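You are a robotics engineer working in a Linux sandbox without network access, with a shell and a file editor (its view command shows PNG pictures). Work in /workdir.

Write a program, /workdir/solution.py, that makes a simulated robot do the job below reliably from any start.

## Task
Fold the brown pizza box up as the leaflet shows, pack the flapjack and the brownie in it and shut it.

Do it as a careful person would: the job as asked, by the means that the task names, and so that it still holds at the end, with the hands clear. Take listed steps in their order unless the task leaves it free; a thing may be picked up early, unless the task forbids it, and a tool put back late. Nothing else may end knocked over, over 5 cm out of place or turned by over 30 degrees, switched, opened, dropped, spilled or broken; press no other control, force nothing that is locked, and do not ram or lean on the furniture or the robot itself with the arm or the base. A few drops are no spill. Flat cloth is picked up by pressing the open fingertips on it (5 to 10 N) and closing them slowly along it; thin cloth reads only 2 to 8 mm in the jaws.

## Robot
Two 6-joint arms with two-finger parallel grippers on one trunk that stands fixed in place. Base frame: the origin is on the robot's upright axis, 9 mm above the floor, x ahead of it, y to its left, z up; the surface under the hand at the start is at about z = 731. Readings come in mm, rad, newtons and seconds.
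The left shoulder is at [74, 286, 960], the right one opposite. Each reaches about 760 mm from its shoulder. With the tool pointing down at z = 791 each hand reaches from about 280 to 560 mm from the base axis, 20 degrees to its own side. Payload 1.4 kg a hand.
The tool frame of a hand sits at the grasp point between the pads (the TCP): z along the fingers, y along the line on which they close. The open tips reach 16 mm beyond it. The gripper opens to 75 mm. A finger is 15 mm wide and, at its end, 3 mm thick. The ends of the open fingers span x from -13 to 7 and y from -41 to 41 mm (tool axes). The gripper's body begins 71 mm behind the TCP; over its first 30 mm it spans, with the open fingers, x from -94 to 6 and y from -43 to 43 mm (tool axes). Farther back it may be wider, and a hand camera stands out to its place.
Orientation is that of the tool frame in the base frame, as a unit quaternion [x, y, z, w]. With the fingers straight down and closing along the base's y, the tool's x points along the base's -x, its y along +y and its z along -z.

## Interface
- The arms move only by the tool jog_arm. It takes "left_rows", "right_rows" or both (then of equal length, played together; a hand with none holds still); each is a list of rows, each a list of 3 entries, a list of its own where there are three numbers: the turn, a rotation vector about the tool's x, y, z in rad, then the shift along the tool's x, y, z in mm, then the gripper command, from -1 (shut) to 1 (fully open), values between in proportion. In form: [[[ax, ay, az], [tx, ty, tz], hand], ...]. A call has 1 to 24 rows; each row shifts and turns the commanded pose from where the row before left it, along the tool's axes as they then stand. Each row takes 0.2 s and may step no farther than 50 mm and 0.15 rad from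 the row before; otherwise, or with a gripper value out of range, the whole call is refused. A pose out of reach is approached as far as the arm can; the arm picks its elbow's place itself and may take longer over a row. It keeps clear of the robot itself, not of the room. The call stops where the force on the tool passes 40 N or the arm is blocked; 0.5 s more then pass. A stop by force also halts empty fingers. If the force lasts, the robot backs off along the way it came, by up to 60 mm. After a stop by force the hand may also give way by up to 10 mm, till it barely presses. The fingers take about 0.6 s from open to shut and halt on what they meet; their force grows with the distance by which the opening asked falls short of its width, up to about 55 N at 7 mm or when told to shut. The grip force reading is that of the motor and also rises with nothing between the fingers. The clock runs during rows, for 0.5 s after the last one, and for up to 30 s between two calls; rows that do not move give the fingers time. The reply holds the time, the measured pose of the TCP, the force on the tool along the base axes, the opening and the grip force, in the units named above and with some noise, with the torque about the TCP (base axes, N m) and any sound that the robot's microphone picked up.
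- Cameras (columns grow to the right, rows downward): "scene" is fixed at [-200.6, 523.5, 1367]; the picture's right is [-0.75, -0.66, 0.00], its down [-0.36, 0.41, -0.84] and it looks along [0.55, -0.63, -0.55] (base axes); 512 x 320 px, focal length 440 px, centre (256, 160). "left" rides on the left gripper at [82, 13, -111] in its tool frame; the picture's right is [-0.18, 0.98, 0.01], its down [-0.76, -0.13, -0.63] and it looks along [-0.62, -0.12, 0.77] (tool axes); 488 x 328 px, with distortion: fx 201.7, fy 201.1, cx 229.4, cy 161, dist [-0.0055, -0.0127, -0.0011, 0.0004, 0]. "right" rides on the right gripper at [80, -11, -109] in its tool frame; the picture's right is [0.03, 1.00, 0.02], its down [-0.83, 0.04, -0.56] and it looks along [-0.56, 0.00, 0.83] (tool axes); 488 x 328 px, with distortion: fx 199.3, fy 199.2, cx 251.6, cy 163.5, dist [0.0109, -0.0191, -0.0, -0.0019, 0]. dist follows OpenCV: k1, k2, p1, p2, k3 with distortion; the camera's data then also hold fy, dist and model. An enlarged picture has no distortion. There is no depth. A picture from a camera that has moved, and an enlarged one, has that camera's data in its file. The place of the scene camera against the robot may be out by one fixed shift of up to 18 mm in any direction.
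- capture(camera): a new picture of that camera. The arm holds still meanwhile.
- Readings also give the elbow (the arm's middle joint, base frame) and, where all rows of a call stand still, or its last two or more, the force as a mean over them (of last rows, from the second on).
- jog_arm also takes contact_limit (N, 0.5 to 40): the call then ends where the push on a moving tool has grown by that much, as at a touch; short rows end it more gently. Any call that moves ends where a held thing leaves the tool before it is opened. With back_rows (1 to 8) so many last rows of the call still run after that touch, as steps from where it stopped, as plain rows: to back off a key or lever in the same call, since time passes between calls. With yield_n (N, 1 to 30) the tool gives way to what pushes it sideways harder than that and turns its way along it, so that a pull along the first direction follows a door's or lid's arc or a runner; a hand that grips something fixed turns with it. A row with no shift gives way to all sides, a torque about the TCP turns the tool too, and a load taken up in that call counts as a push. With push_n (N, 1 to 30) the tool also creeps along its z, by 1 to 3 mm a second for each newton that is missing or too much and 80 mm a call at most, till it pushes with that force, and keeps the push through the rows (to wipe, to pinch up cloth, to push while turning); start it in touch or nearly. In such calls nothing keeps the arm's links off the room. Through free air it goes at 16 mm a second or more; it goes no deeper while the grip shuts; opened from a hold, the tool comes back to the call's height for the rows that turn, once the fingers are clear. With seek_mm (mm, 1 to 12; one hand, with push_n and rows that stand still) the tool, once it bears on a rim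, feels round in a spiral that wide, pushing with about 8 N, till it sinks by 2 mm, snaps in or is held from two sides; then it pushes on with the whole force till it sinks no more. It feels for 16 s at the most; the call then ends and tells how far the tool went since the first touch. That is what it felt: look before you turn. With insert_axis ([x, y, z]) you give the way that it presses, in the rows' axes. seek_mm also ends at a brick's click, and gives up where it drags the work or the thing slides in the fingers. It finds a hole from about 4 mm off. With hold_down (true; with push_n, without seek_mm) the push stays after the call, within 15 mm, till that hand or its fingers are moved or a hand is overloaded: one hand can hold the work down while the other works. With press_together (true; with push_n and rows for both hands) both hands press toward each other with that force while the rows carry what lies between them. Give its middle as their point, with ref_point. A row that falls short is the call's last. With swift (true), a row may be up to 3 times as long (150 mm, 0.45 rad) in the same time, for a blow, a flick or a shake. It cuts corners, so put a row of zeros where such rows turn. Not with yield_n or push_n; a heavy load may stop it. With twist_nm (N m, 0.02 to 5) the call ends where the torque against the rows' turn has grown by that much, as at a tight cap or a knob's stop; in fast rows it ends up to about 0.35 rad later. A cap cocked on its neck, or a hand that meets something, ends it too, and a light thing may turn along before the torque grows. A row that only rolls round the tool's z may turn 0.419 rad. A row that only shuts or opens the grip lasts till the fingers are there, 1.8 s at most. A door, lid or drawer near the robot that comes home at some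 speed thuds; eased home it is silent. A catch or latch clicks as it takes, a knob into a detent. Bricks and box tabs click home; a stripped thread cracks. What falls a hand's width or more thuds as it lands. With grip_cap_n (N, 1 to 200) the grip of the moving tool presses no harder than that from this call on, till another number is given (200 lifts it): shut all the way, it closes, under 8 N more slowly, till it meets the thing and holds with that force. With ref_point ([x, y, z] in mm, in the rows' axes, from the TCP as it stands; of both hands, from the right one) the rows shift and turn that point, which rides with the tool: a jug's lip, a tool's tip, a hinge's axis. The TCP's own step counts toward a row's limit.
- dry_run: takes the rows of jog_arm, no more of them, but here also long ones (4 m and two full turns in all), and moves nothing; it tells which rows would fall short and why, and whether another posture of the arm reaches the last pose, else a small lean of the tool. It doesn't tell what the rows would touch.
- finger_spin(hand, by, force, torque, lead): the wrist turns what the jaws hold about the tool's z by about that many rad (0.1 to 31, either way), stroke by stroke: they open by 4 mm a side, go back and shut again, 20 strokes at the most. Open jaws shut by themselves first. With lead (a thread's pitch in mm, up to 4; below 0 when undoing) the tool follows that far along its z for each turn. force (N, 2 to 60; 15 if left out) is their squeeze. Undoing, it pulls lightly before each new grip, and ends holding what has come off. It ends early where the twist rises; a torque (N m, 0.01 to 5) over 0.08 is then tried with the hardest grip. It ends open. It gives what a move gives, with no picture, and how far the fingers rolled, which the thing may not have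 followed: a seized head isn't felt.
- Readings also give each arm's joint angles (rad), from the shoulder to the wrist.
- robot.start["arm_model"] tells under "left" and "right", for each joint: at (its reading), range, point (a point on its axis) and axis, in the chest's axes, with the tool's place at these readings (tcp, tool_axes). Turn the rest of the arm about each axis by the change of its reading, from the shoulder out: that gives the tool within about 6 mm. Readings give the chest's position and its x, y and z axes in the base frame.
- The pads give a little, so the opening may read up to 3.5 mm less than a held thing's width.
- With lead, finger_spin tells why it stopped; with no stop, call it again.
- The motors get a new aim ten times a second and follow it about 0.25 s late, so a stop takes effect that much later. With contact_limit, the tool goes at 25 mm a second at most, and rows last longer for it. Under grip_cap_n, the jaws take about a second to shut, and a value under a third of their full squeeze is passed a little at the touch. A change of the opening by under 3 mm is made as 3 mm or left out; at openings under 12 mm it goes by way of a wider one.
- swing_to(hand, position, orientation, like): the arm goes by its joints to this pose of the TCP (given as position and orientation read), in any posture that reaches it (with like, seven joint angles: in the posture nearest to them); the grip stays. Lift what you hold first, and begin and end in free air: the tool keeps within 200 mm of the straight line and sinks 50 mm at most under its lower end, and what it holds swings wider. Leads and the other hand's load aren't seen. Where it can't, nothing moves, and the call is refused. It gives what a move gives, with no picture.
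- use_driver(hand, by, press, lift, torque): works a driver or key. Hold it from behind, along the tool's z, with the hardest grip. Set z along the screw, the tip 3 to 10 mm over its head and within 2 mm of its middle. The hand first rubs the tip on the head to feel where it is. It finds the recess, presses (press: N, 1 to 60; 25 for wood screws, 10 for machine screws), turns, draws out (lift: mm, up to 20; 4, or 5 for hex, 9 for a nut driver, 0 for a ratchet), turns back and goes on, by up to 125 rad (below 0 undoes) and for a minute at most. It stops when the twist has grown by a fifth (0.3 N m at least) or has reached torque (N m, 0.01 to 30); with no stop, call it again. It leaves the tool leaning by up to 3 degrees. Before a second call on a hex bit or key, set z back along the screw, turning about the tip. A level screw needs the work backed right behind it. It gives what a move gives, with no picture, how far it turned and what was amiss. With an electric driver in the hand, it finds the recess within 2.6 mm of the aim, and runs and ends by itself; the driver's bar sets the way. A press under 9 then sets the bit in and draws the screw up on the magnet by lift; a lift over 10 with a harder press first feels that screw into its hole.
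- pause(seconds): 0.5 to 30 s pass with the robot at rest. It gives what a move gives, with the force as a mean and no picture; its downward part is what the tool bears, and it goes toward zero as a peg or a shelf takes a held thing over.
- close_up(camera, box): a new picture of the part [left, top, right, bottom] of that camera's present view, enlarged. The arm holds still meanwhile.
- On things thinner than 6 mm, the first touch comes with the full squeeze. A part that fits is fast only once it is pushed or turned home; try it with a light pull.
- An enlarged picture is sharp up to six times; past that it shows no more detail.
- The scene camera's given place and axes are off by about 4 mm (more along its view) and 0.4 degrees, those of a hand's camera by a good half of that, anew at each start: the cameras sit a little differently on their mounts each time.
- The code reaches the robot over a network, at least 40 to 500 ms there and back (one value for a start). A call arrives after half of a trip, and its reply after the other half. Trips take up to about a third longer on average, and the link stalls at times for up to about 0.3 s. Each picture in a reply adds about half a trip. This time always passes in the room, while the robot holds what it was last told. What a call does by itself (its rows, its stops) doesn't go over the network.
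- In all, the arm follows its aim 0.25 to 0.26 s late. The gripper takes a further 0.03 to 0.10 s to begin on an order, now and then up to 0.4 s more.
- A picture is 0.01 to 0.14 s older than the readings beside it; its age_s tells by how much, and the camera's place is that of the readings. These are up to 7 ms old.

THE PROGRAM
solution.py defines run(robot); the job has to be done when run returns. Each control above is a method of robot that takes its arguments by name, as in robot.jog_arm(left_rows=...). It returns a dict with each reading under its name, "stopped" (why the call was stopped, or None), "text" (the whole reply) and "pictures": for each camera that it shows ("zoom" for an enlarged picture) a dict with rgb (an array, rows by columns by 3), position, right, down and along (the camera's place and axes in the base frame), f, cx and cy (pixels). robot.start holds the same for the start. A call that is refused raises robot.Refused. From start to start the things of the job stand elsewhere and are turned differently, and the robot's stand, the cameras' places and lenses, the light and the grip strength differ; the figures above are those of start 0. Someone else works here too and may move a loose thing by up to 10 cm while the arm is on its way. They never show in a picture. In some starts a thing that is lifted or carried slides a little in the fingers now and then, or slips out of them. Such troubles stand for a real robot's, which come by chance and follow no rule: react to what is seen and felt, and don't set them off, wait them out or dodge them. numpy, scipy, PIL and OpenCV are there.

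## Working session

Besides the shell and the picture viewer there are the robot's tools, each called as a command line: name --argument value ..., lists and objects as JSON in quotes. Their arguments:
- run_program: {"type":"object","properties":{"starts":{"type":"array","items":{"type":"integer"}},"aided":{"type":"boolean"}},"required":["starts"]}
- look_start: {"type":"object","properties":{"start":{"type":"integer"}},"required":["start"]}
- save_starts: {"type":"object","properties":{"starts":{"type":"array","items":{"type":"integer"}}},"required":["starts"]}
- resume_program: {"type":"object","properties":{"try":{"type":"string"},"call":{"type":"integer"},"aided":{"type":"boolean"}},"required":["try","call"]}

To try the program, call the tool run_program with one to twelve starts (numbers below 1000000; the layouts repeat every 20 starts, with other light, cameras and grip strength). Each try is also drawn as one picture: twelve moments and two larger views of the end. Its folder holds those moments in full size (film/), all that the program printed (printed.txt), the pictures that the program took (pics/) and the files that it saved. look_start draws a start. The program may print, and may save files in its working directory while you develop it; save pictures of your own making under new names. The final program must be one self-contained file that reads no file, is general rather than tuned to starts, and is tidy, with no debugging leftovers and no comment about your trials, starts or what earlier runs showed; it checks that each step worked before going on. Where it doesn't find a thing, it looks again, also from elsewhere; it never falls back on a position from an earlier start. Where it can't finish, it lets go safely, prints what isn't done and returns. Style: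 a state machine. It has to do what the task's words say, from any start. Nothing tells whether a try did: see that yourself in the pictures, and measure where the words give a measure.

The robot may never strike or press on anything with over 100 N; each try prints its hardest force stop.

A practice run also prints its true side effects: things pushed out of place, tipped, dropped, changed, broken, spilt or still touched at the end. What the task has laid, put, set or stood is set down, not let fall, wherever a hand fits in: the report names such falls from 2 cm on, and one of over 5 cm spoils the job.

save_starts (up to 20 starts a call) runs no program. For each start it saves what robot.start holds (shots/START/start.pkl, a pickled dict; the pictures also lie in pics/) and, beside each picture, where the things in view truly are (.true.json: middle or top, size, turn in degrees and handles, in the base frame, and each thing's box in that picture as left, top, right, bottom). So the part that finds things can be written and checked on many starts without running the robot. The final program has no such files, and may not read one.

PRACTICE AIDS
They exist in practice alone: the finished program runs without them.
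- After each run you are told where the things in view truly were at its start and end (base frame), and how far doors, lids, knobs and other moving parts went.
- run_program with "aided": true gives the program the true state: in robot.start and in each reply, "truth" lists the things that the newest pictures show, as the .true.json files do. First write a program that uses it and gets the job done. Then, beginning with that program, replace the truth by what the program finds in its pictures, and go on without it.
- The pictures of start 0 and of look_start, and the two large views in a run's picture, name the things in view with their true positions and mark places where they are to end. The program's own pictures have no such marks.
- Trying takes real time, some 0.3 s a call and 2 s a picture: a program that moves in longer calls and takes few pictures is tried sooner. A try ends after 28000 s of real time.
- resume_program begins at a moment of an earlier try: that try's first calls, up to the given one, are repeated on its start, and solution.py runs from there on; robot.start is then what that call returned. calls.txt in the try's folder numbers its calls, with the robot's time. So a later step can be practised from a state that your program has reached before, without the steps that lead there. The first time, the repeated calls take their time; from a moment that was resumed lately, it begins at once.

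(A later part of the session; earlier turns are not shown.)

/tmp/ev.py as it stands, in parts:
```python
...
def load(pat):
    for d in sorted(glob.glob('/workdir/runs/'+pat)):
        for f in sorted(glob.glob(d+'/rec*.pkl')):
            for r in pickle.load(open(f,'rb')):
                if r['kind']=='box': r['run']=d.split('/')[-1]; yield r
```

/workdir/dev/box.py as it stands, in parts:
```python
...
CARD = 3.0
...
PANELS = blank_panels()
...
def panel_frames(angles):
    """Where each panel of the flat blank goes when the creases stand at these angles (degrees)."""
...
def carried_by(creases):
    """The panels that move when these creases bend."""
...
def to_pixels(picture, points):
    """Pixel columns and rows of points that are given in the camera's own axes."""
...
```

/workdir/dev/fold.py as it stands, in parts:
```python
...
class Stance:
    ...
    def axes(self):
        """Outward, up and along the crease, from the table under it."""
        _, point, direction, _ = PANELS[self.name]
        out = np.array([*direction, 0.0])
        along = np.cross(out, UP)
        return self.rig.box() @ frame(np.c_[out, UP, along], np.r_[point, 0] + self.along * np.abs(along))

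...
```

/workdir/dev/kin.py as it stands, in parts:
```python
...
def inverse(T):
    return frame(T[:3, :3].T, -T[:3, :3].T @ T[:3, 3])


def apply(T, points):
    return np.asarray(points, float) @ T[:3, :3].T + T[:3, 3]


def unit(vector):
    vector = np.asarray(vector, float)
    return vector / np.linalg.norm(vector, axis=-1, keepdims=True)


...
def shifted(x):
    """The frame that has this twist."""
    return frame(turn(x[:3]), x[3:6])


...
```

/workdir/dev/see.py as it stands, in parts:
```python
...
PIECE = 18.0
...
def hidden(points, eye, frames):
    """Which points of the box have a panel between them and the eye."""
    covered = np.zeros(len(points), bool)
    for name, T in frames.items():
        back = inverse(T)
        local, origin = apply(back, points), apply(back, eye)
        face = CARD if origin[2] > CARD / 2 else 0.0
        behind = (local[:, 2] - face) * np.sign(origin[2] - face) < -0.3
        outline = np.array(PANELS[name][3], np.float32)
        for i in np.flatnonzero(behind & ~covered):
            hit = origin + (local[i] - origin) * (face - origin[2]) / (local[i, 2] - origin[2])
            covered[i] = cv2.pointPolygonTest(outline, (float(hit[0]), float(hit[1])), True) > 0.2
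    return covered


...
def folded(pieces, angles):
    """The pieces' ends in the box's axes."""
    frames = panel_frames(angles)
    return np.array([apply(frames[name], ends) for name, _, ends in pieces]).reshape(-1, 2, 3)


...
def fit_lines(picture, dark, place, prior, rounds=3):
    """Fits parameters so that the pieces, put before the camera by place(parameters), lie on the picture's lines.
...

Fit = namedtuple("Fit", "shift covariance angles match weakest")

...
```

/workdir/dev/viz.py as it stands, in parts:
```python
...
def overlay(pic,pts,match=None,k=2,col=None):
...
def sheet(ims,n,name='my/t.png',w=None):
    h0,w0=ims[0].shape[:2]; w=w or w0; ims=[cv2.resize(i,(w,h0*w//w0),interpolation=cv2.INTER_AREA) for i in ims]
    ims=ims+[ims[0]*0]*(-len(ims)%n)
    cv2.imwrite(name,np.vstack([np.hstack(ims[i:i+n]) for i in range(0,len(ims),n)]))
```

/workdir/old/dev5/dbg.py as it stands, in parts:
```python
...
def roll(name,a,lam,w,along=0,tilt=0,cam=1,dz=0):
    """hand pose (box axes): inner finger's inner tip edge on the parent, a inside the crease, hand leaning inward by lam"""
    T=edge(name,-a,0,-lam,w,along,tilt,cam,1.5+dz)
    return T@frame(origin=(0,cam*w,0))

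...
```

```bash
cd /workdir && cat dev/pack.py dev/dbg.py dev/truth.py dev/viz.py build.py; cat /tmp/sc.py /tmp/prep.py
```

```text
from look import *  #DEV

SLOTS = (33.0, -33.0)       # where the bars' middles go, across the box
SOFT_GRIP = 4.0


def find_bars(rig):
    """Frames of the top faces of both bars."""
    arm, board, bars = rig.left, rig.things["board"], []

    def resting(x, y, yaw):
        on_board = block_gap(np.array([[x, y, TABLE]]), board) < 0
        return lying(x, y, yaw, TABLE + BAR[2] + (BOARD if on_board else CARD))

    box, middle = rig.box()[:2, 3], board.pose[:2, 3]
    spots = [middle, box + (0, 20), (box + middle) / 2] + [middle + polar(120, way) for way in (0, 180, 90, -90)]
    for picture in overviews(rig, arm, spots, 300):
        camera = arm.pose() @ arm.lens
        x, y, _ = apply(arm.pose(), arm.lens[:3, 3] + 300 * SIGHT)
        record(rig, picture, camera, x, y, board, kind='bars')  #DEV
        places = search(picture, camera, BAR_RIM + (TABLE + 27) * UP, x + np.arange(-140, 141, 4.0),
                        y + np.arange(-160, 161, 4.0), np.radians(np.arange(0, 180, 4.0)), 16)
        for top, score in sorted((fit_bar(picture, camera, resting(*place)) for place in places), key=lambda fit: -fit[1]):
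            apart = all(np.abs(apply(inverse(bar), top[:3, 3])[:2] / BAR[:2]).max() > 0.8 for bar in bars)
            if score > 0.62 and apart:
                debug('bar', top[:3, 3], round(score, 2), bar_error(rig, top))  #DEV
                bars.append(top)
        if len(bars) >= 2:
            return bars[:2]
    raise Trouble("%s not to be seen" % ("one bar is" if bars else "the bars are"))


def lies_in(rig, bar, slot):
    u, v, _ = np.abs(apply(inverse(rig.box()) @ bar, BAR_CORNERS) - (slot, -2, 0)).max(0)
    return u < BAR[1] / 2 + 8 and v < BAR[0] / 2 + 9


def bar_way(bar, end, tilt, lift=0.0, opening=None, step=14):
    """The fingertips on both sides of a bar's middle, a little above its foot."""
    R = turn([0, 0, end * np.pi]) @ turn([0, np.radians(tilt), 0]) @ DOWNWARD
    return Way(bar @ frame(R, (lift + 6 - BAR[2]) * UP - R @ (TIP - [3, 0, 0])), opening, step=step,
               touch=("board", "cloth"))


def pack_bar(rig, slot, bar):
    """Takes a bar gently by its sides and sets it down in the box."""
    arm = rig.left

    def goal(turned):
        return rig.box() @ lying(slot, -2, (turned + 0.5) * np.pi, CARD + BAR[2])

    def over(top, end, tilt, opening=None):
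        return bar_way(top, end, tilt, TABLE + 94 - top[2, 3], opening)

    def plan(option):
        tilt, end, turned = option
        tops = (bar, blend(bar, goal(turned), 0.5), goal(turned))
        return [over(top, end, tilt, 62) for top in tops] + [bar_way(top, end, tilt, 0, 62) for top in tops[::2]]

    def set_down(top):
        rig.go(arm, over(top, end, tilt), bar_way(top, end, tilt, 12))
        rig.trim(arm, 1.5)
        rig.go(arm, bar_way(top, end, tilt, -1.5, step=3))
        arm.holding = False
        rig.go(arm, bar_way(top, end, tilt, -1.5, 62, 50), rest=4)
        rig.lift_off(arm)

    tilt, end, turned = rig.choose(arm, plan, list(product((0, 12, -12, 24, -24), (0, 1), (0, 1))))
    rig.hover(arm, bar_way(bar, end, tilt, 0, FULL_OPEN), 80)
    picture = take_picture(rig, arm)
    record(rig, picture, arm.pose() @ arm.lens, bar, kind='bar')  #DEV
    bar, score = fit_bar(picture, arm.pose() @ arm.lens, bar)
    debug('near bar', round(score, 2), bar_error(rig, bar))  #DEV
    if score < 0.5:
        raise Trouble("the bar is no longer there")
    rig.go(arm, bar_way(bar, end, tilt, 22, 68))
    rig.trim(arm, 1.5)
    rig.go(arm, bar_way(bar, end, tilt, 0, step=4))
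    rig.trim(arm, 1.5)
    rig.go(arm, bar_way(bar, end, tilt, 0, 0, 50), rest=5, grip_cap_n=SOFT_GRIP)
    tell(rig, 'grip', arm)  #DEV
    if abs(arm.width - BAR[1]) > 7:
        raise Trouble("the fingers have missed the bar")
    arm.holding = True
    try:
        rig.go(arm, bar_way(bar, end, tilt, 8, step=4), over(bar, end, tilt))
        set_down(goal(turned))
    except Trouble:
        rig.wait(2)
        if abs(arm.width - BAR[1]) < 7:
            rig.lift_off(arm, 72)
            set_down(bar)
        raise
    finally:
        arm.holding = False
from truth import *  #DEV
from viz import *  #DEV
from job import *  #DEV
import pickle, os, copy, time, zlib, base64, io, traceback
np.set_printoptions(precision=1, suppress=True, linewidth=200)
_DBG={'n':0,'txt':[],'robot':None,'rec':[],'base':0,'troubles':0}
CK=None; OPT={}
def now():
    R=_DBG['robot']; return _DBG['base']+len(R.log)-1 if R else 0
def debug(*a):
    _DBG['txt'].append(' '.join(map(str,('[%d]'%now(),)+a)))
    if _DBG['robot'] is None: print(_DBG['txt'][-1])
class Log:
    def __init__(s,robot): s.r=robot; s.start=robot.start; s.Refused=robot.Refused; s.log=[('start',{},robot.start)]; s.truth=truth_of(robot.start); s.t=0
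    def __getattr__(s,n):
        if n.startswith('__'): raise AttributeError(n)
        def f(**k):
            r=getattr(s.r,n)(**k); s.log.append((n,k,{**r,'pictures':{},'wall':time.time(),'cpu':time.process_time()})); s.truth=truth_of(r) or s.truth; s.t=r.get('time_s',s.t); return r
        return f
def _strip(o):
    if isinstance(o,dict): return {k:(np.zeros_like(v) if k=='rgb' else _strip(v)) for k,v in o.items()}
    return o
class _P(pickle.Pickler):
    def persistent_id(s,o):
        if isinstance(o,Log): return 'robot'
        if callable(o) and hasattr(o,'__name__') and globals().get(o.__name__) is o and o.__module__==Log.__module__: return o.__name__
class _U(pickle.Unpickler):
    def persistent_load(s,p): return _DBG['robot'] if p=='robot' else globals()[p]
def save(state,name):
    R=_DBG['robot']
    if R is None: return
    f=io.BytesIO(); _P(f).dump((state,_strip(R.start),now(),_DBG.get('B0')))
    open('%s_%d.ck'%(name,now()),'wb').write(base64.b64encode(zlib.compress(f.getvalue())))
def restore():
    R=_DBG['robot']
    if CK is None: return None
    state,start,_DBG['base'],_DBG['B0']=_U(io.BytesIO(zlib.decompress(base64.b64decode(CK)))).load()
    if R: R.start=start
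    return state
class Stop(Exception): pass
def turn_begins(job):
    R=_DBG['robot']; name=job.STATES[job.state][0]
    debug('==',name,job.turns,'t=%.0f'%(R.t if R else 0))
    if job.rig.things: save(job,name)
    if job.turns>OPT.get('turns',99): raise Stop
def stage_done(job):
    snap(job.rig,(0,-60,30),300,job.STATES[job.state-1][0])
    if job.STATES[job.state-1][0]==OPT.get('until'): raise Stop
def troubled(e):
    debug('! TROUBLE',str(e)[:200],[f.name for f in traceback.extract_tb(e.__traceback__)[1:]]); _DBG['troubles']+=1
    if _DBG['troubles']>OPT.get('troubles',6): raise Stop
def run(robot):
    robot=_DBG['robot']=Log(robot)
    try: main(robot)
    except Stop: pass
    finally:
        L=robot.log; debug('end t=%.0f wall=%.0f cpu=%.0f'%(robot.t,L[-1][2]['wall']-L[1][2]['wall'],L[-1][2]['cpu']),time.strftime('%H:%M:%S',time.gmtime(L[1][2]['wall'])))
        pickle.dump(L,open('log.pkl','wb')); open('debug.txt','w').write('\n'.join(_DBG['txt'])+'\n')
        for k in range(0,len(_DBG['rec']),16): pickle.dump(_DBG['rec'][k:k+16],open('rec%02d.pkl'%(k//16),'wb'))
def main(robot):
    job=restore() or Job(robot)
    if 'only' in OPT: job.STATES=[s for s in Job.STATES if s[0] in OPT['only'].split(',')]
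    if CK: job.turns=0
    if 'do' in OPT: exec(OPT['do'])
    job.run()
def truth():
    R=_DBG['robot']; t=R.truth if R else {}
    return true_box(t) if 'floor' in t else (None,{n:x['now'] for n,x in t.items() if 'now' in x})
def record(rig,picture,*args,kind='box'):
    R=_DBG['robot']; P={k:v for k,v in picture.items() if k not in('log','free','drawn','bars')}
    _DBG['rec'].append(dict(kind=kind,call=now(),picture=P,args=copy.deepcopy(args),truth=R.truth,box=rig.box()))
def place_of(B): return np.r_[B[:2,3],np.degrees(np.arctan2(B[1,0],B[0,0]))]
def report(rig,arm,picture,base,bent):
    B,ang=truth(); m=lambda f:'%d/%.2f'%(len(f.match),f.match.mean() if len(f.match) else 0)
    A=' '.join('%s %.0f(%.0f)'%(n,a,ang.get(n,np.nan)) for n,a in bent.angles.items() if n in rig.former or abs(a-ang.get(n,a))>4)
    debug('look' if not rig.former else 'seen',arm.side[0],m(base),'%.2f'%base.weakest,m(bent) if rig.former else '','d',np.degrees(np.linalg.norm(base.shift[:3])).round(1),np.linalg.norm(base.shift[3:]).round(1),place_of(rig.box()).round(),'' if B is None else (place_of(B)-place_of(rig.box())).round(),A)
def bar_error(rig,top):
    t=_DBG['robot'].truth; B=truth()[0]; B=_DBG['Bl']=_DBG.get('Bl') if B is None else B
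    E=[]
    for n in ('flapjack','brownie'):
        if n in t and B is not None:
            d=inverse(inverse(rig.box())@top)@inverse(B)@lying(*t[n]['centre'][:2],np.radians(t[n]['yaw']),t[n]['centre'][2]+10)
            E.append((np.linalg.norm(d[:3,3]),n,np.r_[d[:3,3],(place_of(d)[2]+90)%180-90]))
    return '%s %s'%min(E)[1:] if E else ''
def snap(rig,P,w=60,tag=''):
    if not _DBG['robot']: return
    s=rig.robot.start['pictures']['scene']; P=apply(rig.box(),P); c=apply(inverse(camera_frame(s)),P)
    x,y=to_pixels(s,c); w=w*s['f']/c[2]
    try: r=rig.robot.close_up(camera='scene',box=[max(0,int(x-w)),max(0,int(y-w*.625)),min(512,int(x+w)),min(320,int(y+w*.625))])
    except rig.robot.Refused: return
    im=r['pictures']['zoom']['rgb'][...,::-1]; im=(255*(im/255.)**.8).astype('uint8'); cv2.putText(im,'%d %s'%(now(),tag),(5,20),0,.6,(255,0,0),2); cv2.imwrite('sn%04d.jpg'%now(),im)
def tell(rig,tag='',arm=None):
    if not _DBG['robot']: return
    B,ang=truth(); o=[watch(rig)]
    if B is not None: o+=['box',(place_of(B)-place_of(rig.box())).round(),'tilt',_DBG['robot'].truth['floor'].get('tilt')]
    if arm is not None:
        I=inverse(rig.box()); o+=['tip',apply(I@arm.pose(),TIP),'err',apply(I@arm.pose(),TIP)-apply(I@arm.goal(),TIP),'F',(I[:3,:3]@arm.force).round(),'w',arm.width]
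    debug(tag,*o)
def watch(rig):
    if not _DBG['robot']: return ''
    ang=truth()[1]; names=list(rig.former)
    if 'top' in names: names+=['side+','side-','front ear+','front ear-']
    if 'lid' in names: names+=['wing+','wing-']
    return ' '.join(('%.1f' if OPT.get('fine') else '%.0f')%ang.get(n,np.nan) for n in names)
def slow(rig,arm,stance,ways):
    if not _DBG['robot'] or not OPT.get('fine'): return ways
    steps=arm.lines(ways); I=inverse(stance.axes()); B0=truth()[0]
    n=OPT['fine']
    for i in range(-n,len(steps),n):
        if i>=0: rig.play({arm:steps[i:i+n]},rest=0)
        T=I@arm.pose(); r=_DBG['robot'].log[-1][2]; B=truth()[0]
        debug('  fine in',apply(T,stance.finger(arm.width,-1)),'out',apply(T,stance.finger(arm.width,1))[:2],'F',(I[:3,:3]@arm.force).round(),'w',arm.width,'g',r[arm.side+'_gripper_force'],'box',(I[:3,:3]@(B-B0)[:3,3])[::2],watch(rig))
        if OPT.get('zoom') and arm.width>53:
            x,y=to_pixels(rig.robot.start['pictures'][arm.side],apply(inverse(arm.lens),stance.finger(arm.width,1)))
            im=rig.robot.close_up(camera=arm.side,box=[int(x-30),int(y-20),int(x+30),int(y+20)])['pictures']['zoom']['rgb'][...,::-1]
            cv2.imwrite('sn%04d.jpg'%now(),(255*(im/255.)**.6).astype('uint8'))
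    return []
def pry_test(job,name,cases):
    rig=job.rig; arm=rig.right; st=Stance(rig,name); depth=depth_of(name)
    approach(rig,arm,st.way((depth-69,3),3,75,which=-1))
    A=lambda:truth()[1].get(name,np.nan)
    def stroke(G,load,lean0,top):
        foot=(depth+8-75,CARD)
        if A()>.25: rig.go(arm,st.way((foot[0]-16,10),0,75,which=-1,step=12),st.way((foot[0]-16,3),3,75,(0,-10),which=-1),st.way((foot[0]-16,12),0,75,which=-1,step=12))
        def rolled(angle,span):
            reach=on_panel(depth,angle)-(depth-span,CARD)
            return st.way(foot,-np.degrees(np.arctan2(reach[1],reach[0])),np.linalg.norm(reach),load,-1,opening=50,step=4.5)
        rig.go(arm,st.way((foot[0],10),4,75,which=-1,step=12)); rig.trim(arm)
        rig.go(arm,st.way(foot,lean0,75,which=-1,step=3),st.way(foot,lean0,75,(0,load[1]),-1,step=8)); a0=A(); B0=truth()[0]
        rig.go(arm,st.way(foot,lean0-.5,69,load,-1,opening=50,step=100),rest=5,grip_cap_n=G)
        span=arm.width; out=[]; g=lambda:_DBG['robot'].log[-1][2]['right_gripper_force']
        for a in np.r_[6,11:26:2.]:
            rig.go(arm,rolled(a,span),rest=0)
            if arm.width<53: break
            out.append('%.1f/%.1f/%.0f/%.0f'%(A(),arm.width,g(),(truth()[0]-B0)[0,3]))
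            if A()>top: break
        held=arm.width>53
        if held: rig.go(arm,rolled(0,span),st.way(foot,3,span,(0,-6),-1,opening=50,step=12))
        rig.go(arm,st.way((foot[0],8),3,75,which=-1,step=20),st.way((foot[0],12),3,75,which=-1))
        B=truth()[0]; M=B@inverse(B0); M[:3,3]+=(np.eye(3)-M[:3,:3])@(rig.box()-B0)[:3,3]; M=M@rig.box(); rig.box_moved(1,.01,[*M[:2,3],np.arctan2(M[1,0],M[0,0])])
        debug(G,load,lean0,'from %.1f span'%a0,span,'HELD' if held else 'slip',out[-3:],'rest %.1f'%A(),'moved',(B-B0)[:2,3])
    for case in cases: stroke(*case)
    rig.lift_off(arm)
    raise Stop
from box import *  #DEV
from scipy.optimize import least_squares
TN={'brown pizza box':'floor','front wall':'front','wall top':'top','inner wall':'inner','back wall':'back','lid':'lid','lid flap':'flap'}
for a,b in (('left','+'),('right','-')):
    TN.update({a+' side':'side'+b,a+' front ear':'front ear'+b,a+' back ear':'back ear'+b,a+' lid wing':'wing'+b})
def truth_of(r):
    t=r.get('truth')
    if t is None: return {}
    t=t['things'] if isinstance(t,dict) else t
    return {TN.get(x['name'].replace('brown pizza box ',''),x['name']):x for x in t}
def true_box(t):
    b=t['floor']; ang={n:x['now'] for n,x in t.items() if 'now' in x}
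    F=panel_frames(ang)
    piv={'wing+':(WING_U,-226.3),'wing-':(-WING_U,-226.3)}
    ok=[n for n in ang if PANELS[n][0]=='floor' or (PANELS[n][0] in ang and (PANELS[PANELS[n][0]][0] in ang or PANELS[PANELS[n][0]][0]=='floor'))]
    A=np.array([[0,0,1.5]]+[apply(F[n],[*piv.get(n,PANELS[n][1]),1.5]) for n in ok]);B=np.array([b['centre']]+[t[n]['pivot'] for n in ok])
    y0=np.radians(b['yaw']-180)
    f=lambda x:np.r_[(apply(frame(turn([0,0,x[3]]),x[:3]),A)-B).ravel(),(x[3]-y0)*50]
    x=least_squares(f,[*b['centre'],y0]).x
    return frame(turn([0,0,x[3]]),x[:3]),ang
from see import *  #DEV
def overlay(pic,pts,match=None,k=2,col=None):
    im=cv2.resize(pic['rgb'][...,::-1],None,fx=k,fy=k,interpolation=cv2.INTER_CUBIC)
    e=(to_pixels(pic,pts)+.5)*k-.5
    for i,(a,b) in enumerate(e):
        if pts[i,:,2].min()<30 or abs(e[i]).max()>4000: continue
        m=1 if match is None else min(1,match[i]*2)
        a,b=a+(b-a)*.3,a+(b-a)*.7
        cv2.line(im,tuple((a*16).astype(int)),tuple((b*16).astype(int)),col or ((255,60,0) if m>.5 else (0,0,255)),1,cv2.LINE_AA,4)
    return im
def sheet(ims,n,name='my/t.png',w=None):
    h0,w0=ims[0].shape[:2]; w=w or w0; ims=[cv2.resize(i,(w,h0*w//w0),interpolation=cv2.INTER_AREA) for i in ims]
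    ims=ims+[ims[0]*0]*(-len(ims)%n)
    cv2.imwrite(name,np.vstack([np.hstack(ims[i:i+n]) for i in range(0,len(ims),n)]))
"""build.py [final] [x.ck] [key=value ...] [-o file]"""
import sys,re,ast
args=sys.argv[1:]; final='final' in args
name=args[args.index('-o')+1] if '-o' in args else 'solution.py'
parts=['kin','box','clear','see','arm','belief','rig','look','fold','pack','job']+([] if final else ['truth','viz','dbg'])
TITLES=dict(kin='Poses and kinematics',box='The blank and the cameras',clear='Room for the arms',see='Finding things in pictures',arm='One arm',
  belief='What is known',rig='Both arms',look='Looking',fold='Folding strokes',pack='Packing',job='The job')
imports=set(); out=[]
for p in parts:
    body=[]
    for l in open(f'dev/{p}.py'):
        if re.match(r'from \w+ import \*  #DEV',l) or (final and l.rstrip().endswith('#DEV')): continue
        if re.match(r'(import|from) ',l): imports.add(l); continue
        body.append(l)
    out.append('# '+'-'*4+' %s '%TITLES.get(p,p)+'-'*4+'\n\n'+''.join(body).strip('\n')+'\n')
std=lambda l:not re.search('numpy|scipy|cv2',l)
key=lambda l:(l.startswith('from'),l)
text=open('dev/head.txt').read()+''.join(sorted(filter(std,imports),key=key))+'\n'+''.join(sorted((l for l in imports if not std(l)),key=key))+'\n\n'+'\n\n'.join(out)
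text=re.sub(r'\n\n\n+(?= )','\n\n',text)
for a in args:
    if a.endswith('.ck'): text+='CK=%r\n'%open(a).read(); print('resume at call',re.search(r'(\d+)\.ck',a)[1])
    elif '=' in a:
        k,v=a.split('=',1); text+='OPT[%r]=%r\n'%(k,int(v) if v.isdigit() else v)
ast.parse(text); open(name,'w').write(text)
import sys; sys.path.insert(0,'/tmp')
from rec import *
V=pickle.load(open('/tmp/views.pkl','rb'))
def marks(v,g=.02,s1=.7,s2=4,ori=1):
    p=v['picture']; gx,gy=[cv2.Sobel(p['log'],cv2.CV_32F,*d)/8 for d in((1,0),(0,1))]; o=[]
    for a in np.arange(8)*np.pi/8:
        E=sum(s.mean(2)**2+12*s.var(2) for s in ([gy*np.cos(a)-gx*np.sin(a)] if ori else [gx,gy])).astype(np.float32)
        L=np.log(np.sqrt(cv2.GaussianBlur(E,(0,0),s1))+g)
        o.append((L-cv2.GaussianBlur(L,(0,0),s2))*p['free'])
    return np.array(o)
OUT={name:np.array([[[*(a+(b-a)*t),1.5] for t in(s,s+.25)] for n,k,a,b,_ in LINES if (n==name and k=='edge') or (PANELS[n][0]==name and k=='crease') for s in np.arange(0,1,.25)]) for name in PANELS}
AS=np.arange(-10,126,1.5)
def scan(v,name):
    P=[]; eye=v['cam'][:3,3]; mv=carried_by([name])
    for a in AS:
        F=panel_frames({**v['ang'],name:a})
        P.append(np.vstack([apply(inverse(v['cam'])@F[n],OUT[n]+[0,0,1.5*np.sign(apply(inverse(F[n]),eye)[2]-1.5)]) for n in mv]))
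    P=to_pixels(v['picture'],np.array(P)); d=P[:,:,1]-P[:,:,0]; m=P.mean(2)
    rest=to_pixels(v['picture'],apply(inverse(v['cam']),folded([p for p in visible_lines(v['ang'],eye,[n for n in PANELS if n not in mv])],v['ang'])))
    F=panel_frames(v['ang']); cr=np.array([[[*a,3],[*b,3]] for n,k,a,b,_ in LINES if n==name and k=='crease'])
    rest=np.vstack([rest,to_pixels(v['picture'],apply(inverse(v['cam'])@F[PANELS[name][0]],cr))])
    mask=cv2.polylines(np.ones(v['picture']['free'].shape,np.float32),np.rint(np.clip(rest,-999,1999)).astype(np.int32),False,0,2)
    w=np.linalg.norm(d,axis=2)*cv2.remap(mask,m.astype(np.float32),None,cv2.INTER_LINEAR)
    return np.array([np.rint(np.arctan2(d[...,1],d[...,0])*8/np.pi)%8,m[...,1],m[...,0]]),w
keep=[i for i,v in enumerate(V) if v['former'] or V[i-1]['former']]; V=[V[i] for i in keep]
for u,v in zip(V[-1:]+V,V):
    prepare(v['picture']); v['px']={n:scan(v,n) for n in v['fresh'] if n!='top' and (n in u['former'] or n in v['former'])}
def ev(**k):
    for v in V:
        M=marks(v,**k); v['s']={n:(ndimage.map_coordinates(M,c,order=1)*w).sum(1)/15 for n,(c,w) in v['px'].items()}
    one=[];two=[];bad=[]
    for v,w in zip(V,V[1:]):
        for n in v['former']:
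            if n not in v['s']: continue
            e=AS[v['s'][n].argmax()]-v['ang'][n]; one.append(e); e2=None
            if w['run']==v['run'] and n in w['s'] and w['call']-v['call']<5 and abs(w['ang'][n]-v['ang'][n])<1:
                s=v['s'][n]+w['s'][n]; e2=AS[s.argmax()]-v['ang'][n]; two.append(e2)
            if abs(e)>5 or abs(e2 or 0)>5: bad.append('%s:%d %s %.0f e %.0f %s'%(v['run'][1:].replace('start',''),v['call'],n,v['ang'][n],e,e2 and round(e2)))
    one,two=np.array(one),np.array(two)
    print(k,len(one),(abs(one)>5).sum(),one[abs(one)<5].std().round(2),'|',len(two),(abs(two)>5).sum(),two[abs(two)<5].std().round(2),flush=True); return bad
if __name__=='__main__':
    print('; '.join(ev()))
    for k in (dict(ori=0),dict(g=.06),dict(s2=7),dict(s2=2.5)): ev(**k)
import sys; sys.path.insert(0,'/tmp')
from rec import *
out=[]
for r in recs(sys.argv[1],'box'):
    T,lens,prior,angles,former,rigid=r['args']; p=r['picture']
    if 'floor' not in r['truth']: continue
    ang=true_box(r['truth'])[1]
    if max(ang.values())<10 and not former: continue
    if out and out[-1]['run']==r['run']: ang={**out[-1]['ang'],**ang}
    A={**dict.fromkeys(CREASES,0.),**ang}
    f=fit_box(p,T,lens,prior,A,{},[n for n in PANELS if n not in carried_by([n for n in A if abs(A[n])>3])])
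    if len(f.match)<16 or f.match.mean()<.5: continue
    out.append(dict(run=r['run'],call=r['call'],picture={k:v for k,v in p.items() if k not in('log','free','drawn')},cam=T@shifted(f.shift)@lens,ang=A,fresh=list(true_box(r['truth'])[1]),former=former))
pickle.dump(out,open('/tmp/views.pkl','wb')); print(len(out))
```

```bash
cd /workdir && cat mock.py d.sh ed.py /tmp/rec.py; ls runs | tail -20; ls runs/057_start13 | head -80 | tr '\n' ' '
```

```text
"""Ideal-physics mock: mock.py [starts] ; imported by feasibility scripts"""
import sys,pickle,json,runpy,traceback,os,numpy as np
os.system('python3 build.py -o /tmp/mock_sol_%d.py'%os.getpid())
G=runpy.run_path('/tmp/mock_sol_%d.py'%os.getpid()); g=G['main'].__globals__; os.remove('/tmp/mock_sol_%d.py'%os.getpid())
class Mock:
    class Refused(Exception): pass
    def __init__(s,i):
        s.i=i; s.start=pickle.load(open(f'shots/{i}/start.pkl','rb')); t={}
        for c in ('scene','right','left'): t.update({x['name']:x for x in json.load(open(f'shots/{i}/pics/000_{c}.true.json'))['things']})
        s.T=g['truth_of']({'truth':list(t.values())})
N=[0]; WORST=[]; VERB=[True]
def send(self,rows,rest=1,**o):
    N[0]+=max(map(len,rows.values()))+rest+3
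    for a,r in rows.items(): a.aim=r[-1][0]
    S=[g['arm_spheres'](a,a.wanted,a.opening) for a in self.arms]; d=(g['sphere_gap'](*S),min(40-g['trunk_lack'](g['arm_spheres'](a,a.aim,a.opening))/1.5 for a in self.arms))
    d+=(min(a.chain.margin(a.aim) for a in self.arms),); WORST.append(d)
    if VERB[0] and (d[0]<10 or d[1]<29 or d[2]<.03): print('close: hands %.0f trunk %.0f margin %.2f'%d,[f.name for f in traceback.extract_stack()[3:-2]])
    for a in self.arms: a.q=a.wanted.copy(); a.width=a.opening if a.opening else 51
    if self.left.push[2]<-29: self.heard='click'
R=g['Rig']; R.send=send; R.reset=R.trim=R.wait=lambda *a,**k:0
def take_in(rig,*a): rig.former={}; return True
R.take_in=take_in; g['take_picture']=g['record']=g['fingertip_picture']=g['bar_error']=lambda *a,**k:0
g['find_lens']=lambda arm,p:arm.lens[:3,3].copy()
def put(rig,x,y,yaw):
    rig.places=[np.array([x,y,yaw],float)]
def find_box(rig):
    B=g['true_box'](rig.robot.T)[0]; put(rig,*B[:2,3],np.arctan2(B[1,0],B[0,0]))
    for a in rig.arms: a.errors[5]=740-B[2,3]
    next(g['overviews'](rig,rig.right,[(340,-210)],400))
LEAF={0:(592,-484,-96),1:(725,-442,-96),2:(625,-446,-88),3:(623,-535,-108),4:(664,-407,-93),6:(610,-528,-88),7:(583,-541,-87),9:(683,-459,-87),10:(643,-479,-104),12:(677,-414,-81),19:(622,-452,-96)}
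SHIRT={0:(589,-100),1:(632,-57),2:(597,-61),3:(596,-137),4:(604,-8),6:(613,-111),7:(589,-150),9:(621,-59),10:(599,-87),12:(599,-9),16:(621,-125),18:(598,-107),19:(605,-80)}
def find_things(rig):
    next(g['overviews'](rig,rig.right,[(560,-260),(500,-260)],400)); next(g['overviews'](rig,rig.left,[(370,160)],400))
    T=rig.robot.T; b=T.get('tray bake board') or dict(centre=np.mean([T[n]['centre'] for n in('flapjack','brownie')],0).tolist(),size=[180,200],yaw=-90)
    B,ly,fr=g['Block'],g['lying'],g['frame']; i=rig.robot.i
    th={'board':B(ly(*b['centre'][:2],np.radians(b['yaw']),740),np.r_[np.divide(b['size'][:2],2),30])}
    if i in SHIRT: th['cloth']=B(ly(*SHIRT[i],0,740),np.array([72,72,45]))
    if i in LEAF:
        x,y,a=LEAF[i]; half=np.array([60,210,153])
        th['leaflet']=B(ly(x,y,np.radians(a+90),740)@fr(origin=(-96,210,0))@fr(g['turn']([0,np.pi/6,0]))@fr(origin=half*[1,-1,1]),half)
    return th
def find_bars(rig):
    if not hasattr(rig,'bars'): rig.bars=[g['lying'](*b['centre'][:2],np.radians(b['yaw']),770) for b in (rig.robot.T[n] for n in('flapjack','brownie'))]
    assert len(list(g['overviews'](rig,rig.left,[rig.things['board'].pose[:2,3],rig.box()[:2,3]+(0,20)],300)))==2
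    return rig.bars
PB=g['pack_bar']
def pack_bar(rig,slot,bar): PB(rig,slot,bar); bar[:]=rig.box()@g['lying'](slot,-2,np.pi/2,23)
g.update(find_box=find_box,find_things=find_things,find_bars=find_bars,pack_bar=pack_bar,fit_bar=lambda p,c,b:(b,1))
D=g['debug']; LACK=[]
def debug(*a):
    if a[0]=='! choose': LACK.append(a[3])
    if a[0]=='! travel': LACK.append(a[2]-8)
    if VERB[0] and (isinstance(a[0],list) or (str(a[0]).startswith('!') and (VERB[0]>1 or a[0]!='! choose' or a[3]>8))): D(*a,[f.name for f in traceback.extract_stack()[4:-2]])
g['debug']=debug; g['OPT']['troubles']=0
if __name__=='__main__':
    VERB[0]=1+('-v' in sys.argv)
    for i in filter(str.isdigit,sys.argv[1:]):
        N[0]=0
        try: g['main'](Mock(int(i))); print(i,'ok',N[0]*.2,'s')
        except g['Stop']: print(i,'stopped')
#!/bin/bash
# d.sh run [grep -v pattern] : debug lines
d=$(ls -d runs/*$1|tail -1)
grep -v "${2:-xxxx}" $d/debug.txt | tr -s ' ' | sed "s/'//g; s/front ear/fe/g; s/back ear/be/g; s/\[ /[/g; s/\. / /g; s/\.\]/]/g; s/ \]/]/g" | cut -c1-220
def sub(p,*pairs):
    p=p if '.' in p else 'dev/%s.py'%p; s=open(p).read()
    for a,b in zip(pairs[::2],pairs[1::2]):
        assert a in s,(p,a); s=s.replace(a,b)
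    open(p,'w').write(s)
def cut(p,a,b,new):
    p=p if '.' in p else 'dev/%s.py'%p; s=open(p).read(); i=s.index(a); j=s.index(b,i+1) if b else len(s)
    open(p,'w').write(s[:i]+new+s[j:])
def patch(text):
    """@@ file / <<< old === new >>> blocks; '...' alone in old = cut from the first part up to (not including) the second"""
    import re
    for name,body in re.findall(r'^@@ (\S+)\n(.*?)(?=^@@ |\Z)',text,re.S|re.M):
        p=name if '.' in name else 'dev/%s.py'%name; s=open(p).read()
        for old,new in re.findall(r'^<<<\n(.*?)^===\n(.*?)^>>>$',body,re.S|re.M):
            if '\n...\n' in old:
                a,b=old.split('\n...\n'); assert s.count(a)==1,(name,s.count(a),a); i=s.index(a); j=s.index(b[:-1],i+1) if b else len(s); s=s[:i]+new+s[j:]
            else:
                assert s.count(old[:-1])==1,(name,s.count(old[:-1]),old)
                s=s.replace(old,'') if not new else s.replace(old[:-1],new[:-1])
        open(p,'w').write(s)
if __name__=='__main__':
    import sys; patch(sys.stdin.read())
import sys,pickle,glob; sys.path.insert(0,'dev')
import builtins
from viz import *
from truth import *
np.set_printoptions(precision=1,suppress=True,linewidth=200)
def recs(run,kind=None):
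    for d in sorted(glob.glob('runs/'+run)):
        for f in sorted(glob.glob(d+'/rec*.pkl')):
            for r in pickle.load(open(f,'rb')):
                if kind in (None,r['kind']): r['run']=d[5:]; prepare(r['picture']); yield r
050_start1
050_start10
050_start4
051_start0
051_start12
051_start13
051_start19
051_start3
051_start7
052_start0
053_start0
054_start0
055_start0
056_start0
057_start0
057_start12
057_start13
057_start3
057_start7
057_start9
calls.txt debug.txt ears_169.ck ears_187.ck ears_204.ck ears_218.ck ears_235.ck ears_252.ck film film.png front_wall_253.ck front_wall_268.ck front_wall_282.ck front_wall_302.ck front_wall_327.ck inner_wall_328.ck inner_wall_346.ck inner_wall_385.ck inner_wall_418.ck inner_wall_452.ck inner_wall_477.ck inner_wall_505.ck inner_wall_534.ck inner_wall_555.ck inner_wall_584.ck inner_wall_615.ck inner_wall_644.ck inner_wall_666.ck log.pkl pics printed.txt rec00.pkl rec01.pkl rec02.pkl rec03.pkl rec04.pkl sides_121.ck sides_136.ck sides_168.ck sides_56.ck sides_72.ck sides_87.ck sn0056.jpg sn0169.jpg sn0253.jpg sn0328.jpg solution.py 
```

```bash
cd /workdir && cp -r dev old/dev9 && python3 ed.py <<'E'
@@ see
<<<
def box_lines():
...
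def prepare(picture):
===
Lines = namedtuple("Lines", "panel dark ends")


def box_lines():
    """Short pieces of all lines of the card: their panels, their kinds (edge, slot, or the crease's name),
    their ends and their outward directions."""
    lines = [("floor", "slot", (29 * s, 84.8), (66 * s, 84.8), (0, 1)) for s in (1, -1)]
    for name, (_, _, _, outline) in PANELS.items():
        corners = np.array(outline, float)
        spin = np.sign(cv2.contourArea(corners.astype(np.float32), True))
        hinges = [(n, np.array(p[1]), np.array(p[2])) for n, p in PANELS.items() if name in (n, p[0]) and p[0]]
        for a, b in zip(corners, np.roll(corners, -1, 0)):
            kind = next((n for n, p, d in hinges if abs((a - p) @ d) < 0.1 and abs((b - p) @ d) < 0.1), "edge")
            if kind != name:
                lines.append((name, kind, a, b, unit([b[1] - a[1], a[0] - b[0]]) * spin))
    pieces = []
    for name, kind, a, b, out in lines:
        stops = np.linspace(a, b, int(np.linalg.norm(np.subtract(b, a)) / PIECE + 0.45) + 1)
        pieces += [(name, kind, ends, out) for ends in zip(stops[:-1], stops[1:])]
    return [np.array(column) for column in zip(*pieces)]


LINE_PANELS, LINE_KINDS, LINE_ENDS, LINE_OUTS = box_lines()


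def hidden(points, eye, frames):
    """Which points of the box have a panel between them and the eye."""
    covered = np.zeros(len(points), bool)
    for name, T in frames.items():
        local, origin = (points - T[:3, 3]) @ T[:3, :3], (eye - T[:3, 3]) @ T[:3, :3]
        face = CARD if origin[2] > CARD / 2 else 0.0
        behind = (local[:, 2] - face) * np.sign(origin[2] - face) < -0.3
        hits = origin + (local[behind] - origin) * (face - origin[2]) / (local[behind, 2:] - origin[2])
        covered[behind] |= (hits[:, :2] @ HULLS[name][:, :2].T + HULLS[name][:, 2]).max(1) < -0.6
    return covered


def visible_lines(angles, eye, panels=PANELS):
    """The pieces of some panels that an eye (in the box's axes) should see: as a dark line or as a change
    of shade, and with their ends on the flat blank."""
    frames = panel_frames(angles)
    T, middles = np.array([frames[name] for name in LINE_PANELS]), LINE_ENDS.mean(1)
    view = unit(np.einsum("nji,nj->ni", T[:, :3, :3], eye - T[:, :3, 3]) - np.insert(middles, 2, CARD / 2, 1))
    edge, bent = LINE_KINDS == "edge", np.array([angles.get(kind, 0) > 25 for kind in LINE_KINDS])
    rim = edge & ((view[:, :2] * LINE_OUTS).sum(1) > 0.25)
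    gap = np.zeros_like(edge)
    for (side, across_), (end, along) in product((("side+", 1), ("side-", -1)), (("front", 1), ("back", -1))):
        if abs(angles[side]) + abs(angles[end]) < 8:
            gap |= edge & (np.abs(middles * [across_, along] - [88.5, 116.3]) < [2.5, 24.8]).all(1)
    heights = np.where(bent | (rim & ~gap), CARD / 2, CARD * (view[:, 2] > 0))
    ends = np.insert(LINE_ENDS + 1.4 * (gap[:, None] * LINE_OUTS)[:, None], 2, heights[:, None], 2)
    points = np.einsum("nij,nj->ni", T[:, :3, :3], ends.mean(1)) + T[:, :3, 3]
    points += unit(eye - points) * np.where(edge | (LINE_KINDS == "slot"), 0.5, 5.0)[:, None]
    seen = np.isin(LINE_PANELS, list(panels)) & ~(gap & (np.abs(middles[:, 0]) > 89)) & ~hidden(points, eye, frames)
    return Lines(LINE_PANELS[seen], (gap | rim | ~(edge | bent))[seen], ends[seen])


def folded(lines, angles):
    """The pieces' ends in the box's axes."""
    frames = panel_frames(angles)
    T = np.array([frames[name] for name in lines.panel]).reshape(-1, 4, 4)
    return np.einsum("nij,nkj->nki", T[:, :3, :3], lines.ends) + T[:, None, :3, 3]


>>>
<<<
Fit = namedtuple("Fit", "shift covariance angles match weakest")
...
def edge_maps(picture):
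===
Fit = namedtuple("Fit", "shift covariance match weakest")


def fit_box(picture, hand, lens, prior, angles, worked):
    """Fits the hand's pose in the box's axes to the lines of the panels that have not been worked on. Gives also
    each seen piece's match, and the mean match of those that run across or along the box, if less."""
    panels = [name for name in PANELS if name not in carried_by(worked)]
    bent = [name for name in panels if angles.get(name)]
    lines = visible_lines(angles, (hand @ lens)[:3, 3], panels)

    def place(x):
        shape = {**angles, **{name: angles[name] + change for name, change in zip(bent, x[6:])}}
        return apply(inverse(hand @ shifted(x) @ lens), folded(lines, shape))

    x, covariance, match, seen = fit_lines(picture, lines.dark, place, block_diag(prior, *[2.5 ** 2] * len(bent)))
    picture.setdefault('drawn', []).append((place(x)[seen], match[seen]))  #DEV
    ways = unit(np.diff(folded(lines, angles)[seen], axis=1)[:, 0])[:, :2] ** 2
    return Fit(x[:6], covariance[:6, :6], match[seen], (match[seen] @ ways / (ways.sum(0) + 1)).min())


def line_marks(picture):
    """How much more than its surroundings each pixel looks like a line."""
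    slopes = [cv2.Sobel(picture["log"], cv2.CV_32F, *order) / 8 for order in ((1, 0), (0, 1))]
    energy = sum(slope.mean(2) ** 2 + 12 * slope.var(2) for slope in slopes)
    level = np.log(np.sqrt(cv2.GaussianBlur(energy, (0, 0), 0.7)) + 0.03)
    return (level - cv2.GaussianBlur(level, (0, 0), 4.5)) * picture["free"]


def shape_match(views, angles, panels):
    """How well the lines of some panels lie on the marks of the views (picture, marks, camera in the box's axes)."""
    total = 0
    for picture, marks, camera in views:
        ends = apply(inverse(camera), folded(visible_lines(angles, camera[:3, 3], panels), angles))
        pixels = np.rint(16 * to_pixels(picture, ends[ends[..., 2].min(1) > 40])).astype(np.int32)
        drawn = cv2.polylines(np.zeros(marks.shape, np.uint8), pixels, False, 255, 1, cv2.LINE_AA, 4)
        total += marks.ravel() @ drawn.ravel() / 255 / picture["f"]
    return total / len(views)


def find_shape(views, angles, worked):
    """The creases' angles that fit the views best. Those that were worked on may stand anyhow, the other bent
    ones near where they stood. Several shapes are kept while panels farther out are still open."""
    shapes, unknown = [angles], [name for name in CREASES if name in worked]
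    others = [name for name in CREASES if name in worked or angles[name]]
    for name in unknown + others:
        step, spread = np.degrees(2.0 / depth_of(name)), 60 if name in worked else 15
        low, high = (-15, 125) if unknown else shapes[0][name] + step * np.array([-12, 12]) / (1 + 3 * (name in worked))
        tried = np.linspace(low, high, int((high - low) / step) + 1 if unknown else 25)
        unknown = unknown[1:]
        panels = [panel for panel in PANELS if panel not in carried_by(unknown)]
        shapes = sorted(({**shape, name: angle} for shape in shapes for angle in tried),
                        key=lambda shape: PRICE * ((shape[name] - angles[name]) / spread) ** 2 - shape_match(views, shape, panels))
        shapes = shapes[:BEAM if set(unknown) & set(carried_by([name])) else 1]
    return shapes[0]


PRICE, BEAM = 0.03, 8


>>>
<<<
from collections import namedtuple
===
from collections import namedtuple
from itertools import product
>>>
@@ clear
<<<
from scipy.spatial import ConvexHull
===
>>>
<<<
HULLS = {name: ConvexHull(panel[3]).equations for name, panel in PANELS.items()}

===
>>>
@@ box
<<<
from kin import *  #DEV
===
from kin import *  #DEV
from scipy.spatial import ConvexHull
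>>>
<<<
CREASES = [name for name in PANELS if name != "floor"]
===
CREASES = [name for name in PANELS if name != "floor"]
HULLS = {name: ConvexHull(panel[3]).equations for name, panel in PANELS.items()}


def depth_of(name):
    """How far a panel reaches from its crease, without tabs."""
    _, point, direction, outline = PANELS[name]
    return np.sort((np.array(outline) - point) @ direction)[-5 if name == "inner" else -1]
>>>
@@ fold
<<<
def depth_of(name):
...
def sprung_back(angle):
===
>>>
E
cat > /tmp/sh.py <<'E'
import sys,time; sys.path.insert(0,'/tmp')
from rec import *
import see
V=pickle.load(open('/tmp/views.pkl','rb'))
rng=np.random.default_rng(0)
pairs=[(v,w) for v,w in zip(V,V[1:]) if v['former'] and w['run']==v['run'] and w['call']-v['call']<5 and max(abs(w['ang'][n]-v['ang'][n]) for n in CREASES)<1.5]
for a in sys.argv[2:]: exec(a,see.__dict__)
k=int(sys.argv[1]); E={}; t=time.time(); bad=[]
for v,w in pairs[k::2]:
    views=[(prepare(x['picture']),line_marks(x['picture']),x['cam']) for x in (v,w)]
    T=v['ang']; A={n:(a+rng.normal(0,20) if n in v['former'] else a+rng.normal(0,5) if abs(a)>6 else 0) for n,a in T.items()}
    S=find_shape(views,A,v['former'])
    for n in CREASES:
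        if A[n] and (n in v['fresh'] or n in w['fresh']):
            e=S[n]-T[n] if n!='inner' else S[n]+S['top']-T[n]-T['top']
            E.setdefault((n.strip('+-'),n in v['former']),[]).append(e)
            if abs(e)>7 and n!='top': bad.append('%s:%d %s%s %.0f e %.0f'%(v['run'][1:].replace('start',''),v['call'],n,'*'*(n in v['former']),T[n],e))
print(len(pairs[k::2]),time.time()-t); print('; '.join('%s%s n%d m%.1f sd%.1f'%(n,'*'*w,len(e),np.mean(e),np.std(e)) for (n,w),e in sorted(E.items()))); print('; '.join(bad))
E
export OMP_NUM_THREADS=1; python3 /tmp/sh.py 0 & python3 /tmp/sh.py 1; wait
```

```text
46 36.606513023376465
back ear n29 m0.1 sd1.9; back ear* n6 m0.4 sd0.8; front* n9 m-4.2 sd6.5; front ear n26 m0.8 sd1.7; front ear* n2 m1.9 sd0.6; inner* n11 m5.5 sd7.1; side n49 m-0.1 sd1.4; side* n27 m1.7 sd2.1; top n1 m-1.5 sd0.0; top* n9 m0.3 sd18.8
57_13:327 inner* 9 e 7; 57_13:418 front* 19 e -22; 57_13:418 inner* 72 e 26; 57_7:161 side-* 0 e 8
46 37.618778228759766
back ear n29 m-0.6 sd1.5; back ear* n8 m-1.7 sd5.2; front* n9 m-3.7 sd5.8; front ear n31 m1.4 sd2.6; front ear* n1 m0.5 sd0.0; inner* n12 m9.9 sd25.2; side n54 m0.1 sd1.4; side* n25 m2.6 sd2.4; top n1 m4.6 sd0.0; top* n9 m1.8 sd35.4
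51_0:269 side-* 0 e 8; 57_12:244 back ear-* 75 e -15; 57_12:362 front* 0 e -8; 57_12:362 inner* 9 e 13; 57_12:403 front* 0 e -10; 57_12:403 inner* 8 e 14; 57_13:385 front ear- 82 e 11; 57_13:505 inner* 57 e 8; 57_13:584 front* 13 e -12; 57_13:584 inner* 57 e 90; 57_7:147 side-* 0 e 8
```

```bash
cd /workdir && python3 ed.py <<'E'
@@ see
<<<
def visible_lines(angles, eye, panels=PANELS):
    """The pieces of some panels that an eye (in the box's axes) should see: as a dark line or as a change
    of shade, and with their ends on the flat blank."""
===
def visible_lines(angles, eye, panels=PANELS, flat=8):
    """The pieces of some panels that an eye (in the box's axes) should see: as a dark line or as a change
    of shade, and with their ends on the blank. The gap beside an ear is one line while it lies about flat."""
>>>
<<<
        if abs(angles[side]) + abs(angles[end]) < 8:
===
        if abs(angles[side]) + abs(angles[end]) < flat:
>>>
<<<
        ends = apply(inverse(camera), folded(visible_lines(angles, camera[:3, 3], panels), angles))
===
        ends = folded(visible_lines(angles, camera[:3, 3], panels, 0), angles)
        total += 0.1 * (ends[..., 2].min(initial=-1) + 1)
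        ends = apply(inverse(camera), ends)
>>>
E
export OMP_NUM_THREADS=1; python3 /tmp/sh.py 0 & python3 /tmp/sh.py 1; wait
```

```text
46 36.48818063735962
back ear n29 m0.1 sd1.9; back ear* n6 m0.4 sd0.8; front* n9 m-4.2 sd6.5; front ear n26 m0.8 sd1.7; front ear* n2 m1.9 sd0.6; inner* n11 m5.5 sd7.1; side n49 m-0.1 sd1.4; side* n27 m1.3 sd1.7; top n1 m-1.5 sd0.0; top* n9 m0.3 sd18.8
57_13:327 inner* 9 e 7; 57_13:418 front* 19 e -22; 57_13:418 inner* 72 e 26
46 37.27988123893738
back ear n29 m-0.6 sd1.5; back ear* n8 m-1.7 sd5.2; front* n9 m-2.6 sd4.9; front ear n31 m1.4 sd2.6; front ear* n1 m0.5 sd0.0; inner* n12 m9.1 sd25.1; side n54 m0.1 sd1.4; side* n25 m1.5 sd1.6; top n1 m4.6 sd0.0; top* n9 m-2.1 sd32.6
57_12:244 back ear-* 75 e -15; 57_12:362 inner* 9 e 8; 57_13:385 front ear- 82 e 11; 57_13:505 inner* 57 e 8; 57_13:584 front* 13 e -12; 57_13:584 inner* 57 e 90
```

```bash
cd /workdir && cat > /tmp/v2.py <<'E'
import sys; sys.path.insert(0,'/tmp')
from rec import *
V=pickle.load(open('/tmp/views.pkl','rb')); ims=[]
for a in sys.argv[1:]:
    r,c=a.split(':'); i=next(i for i,v in enumerate(V) if v['run']==r and v['call']==int(c))
    views=[(prepare(x['picture']),line_marks(x['picture']),x['cam']) for x in V[i:i+2]]; T=V[i]['ang']
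    print({n:round(T[n]) for n in V[i]['former']},[ (a,round(shape_match(views,{**T,'front':a},[p for p in PANELS if p not in('top','inner')]),2)) for a in range(-4,40,3)])
    for v in V[i:i+2]:
        ims.append(overlay(v['picture'],apply(inverse(v['cam']),folded(visible_lines(T,v['cam'][:3,3]),T))))
sheet(ims,2,w=760)
E
python3 /tmp/v2.py 057_start13:418 057_start13:584 | sed 's/np.float64//g'
```

```text
{'front': 19, 'top': 34, 'inner': 72} [(-4, (5.4)), (-1, (5.46)), (2, (5.52)), (5, (5.49)), (8, (5.48)), (11, (5.47)), (14, (5.49)), (17, (5.49)), (20, (5.5)), (23, (5.29)), (26, (5.14)), (29, (5.01)), (32, (4.86)), (35, (4.75)), (38, (4.56))]
{'front': 13, 'top': 26, 'inner': 57} [(-4, (6.16)), (-1, (6.25)), (2, (6.23)), (5, (6.25)), (8, (6.28)), (11, (6.38)), (14, (5.93)), (17, (5.84)), (20, (5.72)), (23, (5.64)), (26, (5.53)), (29, (5.38)), (32, (5.2)), (35, (5.15)), (38, (5.14))]
```

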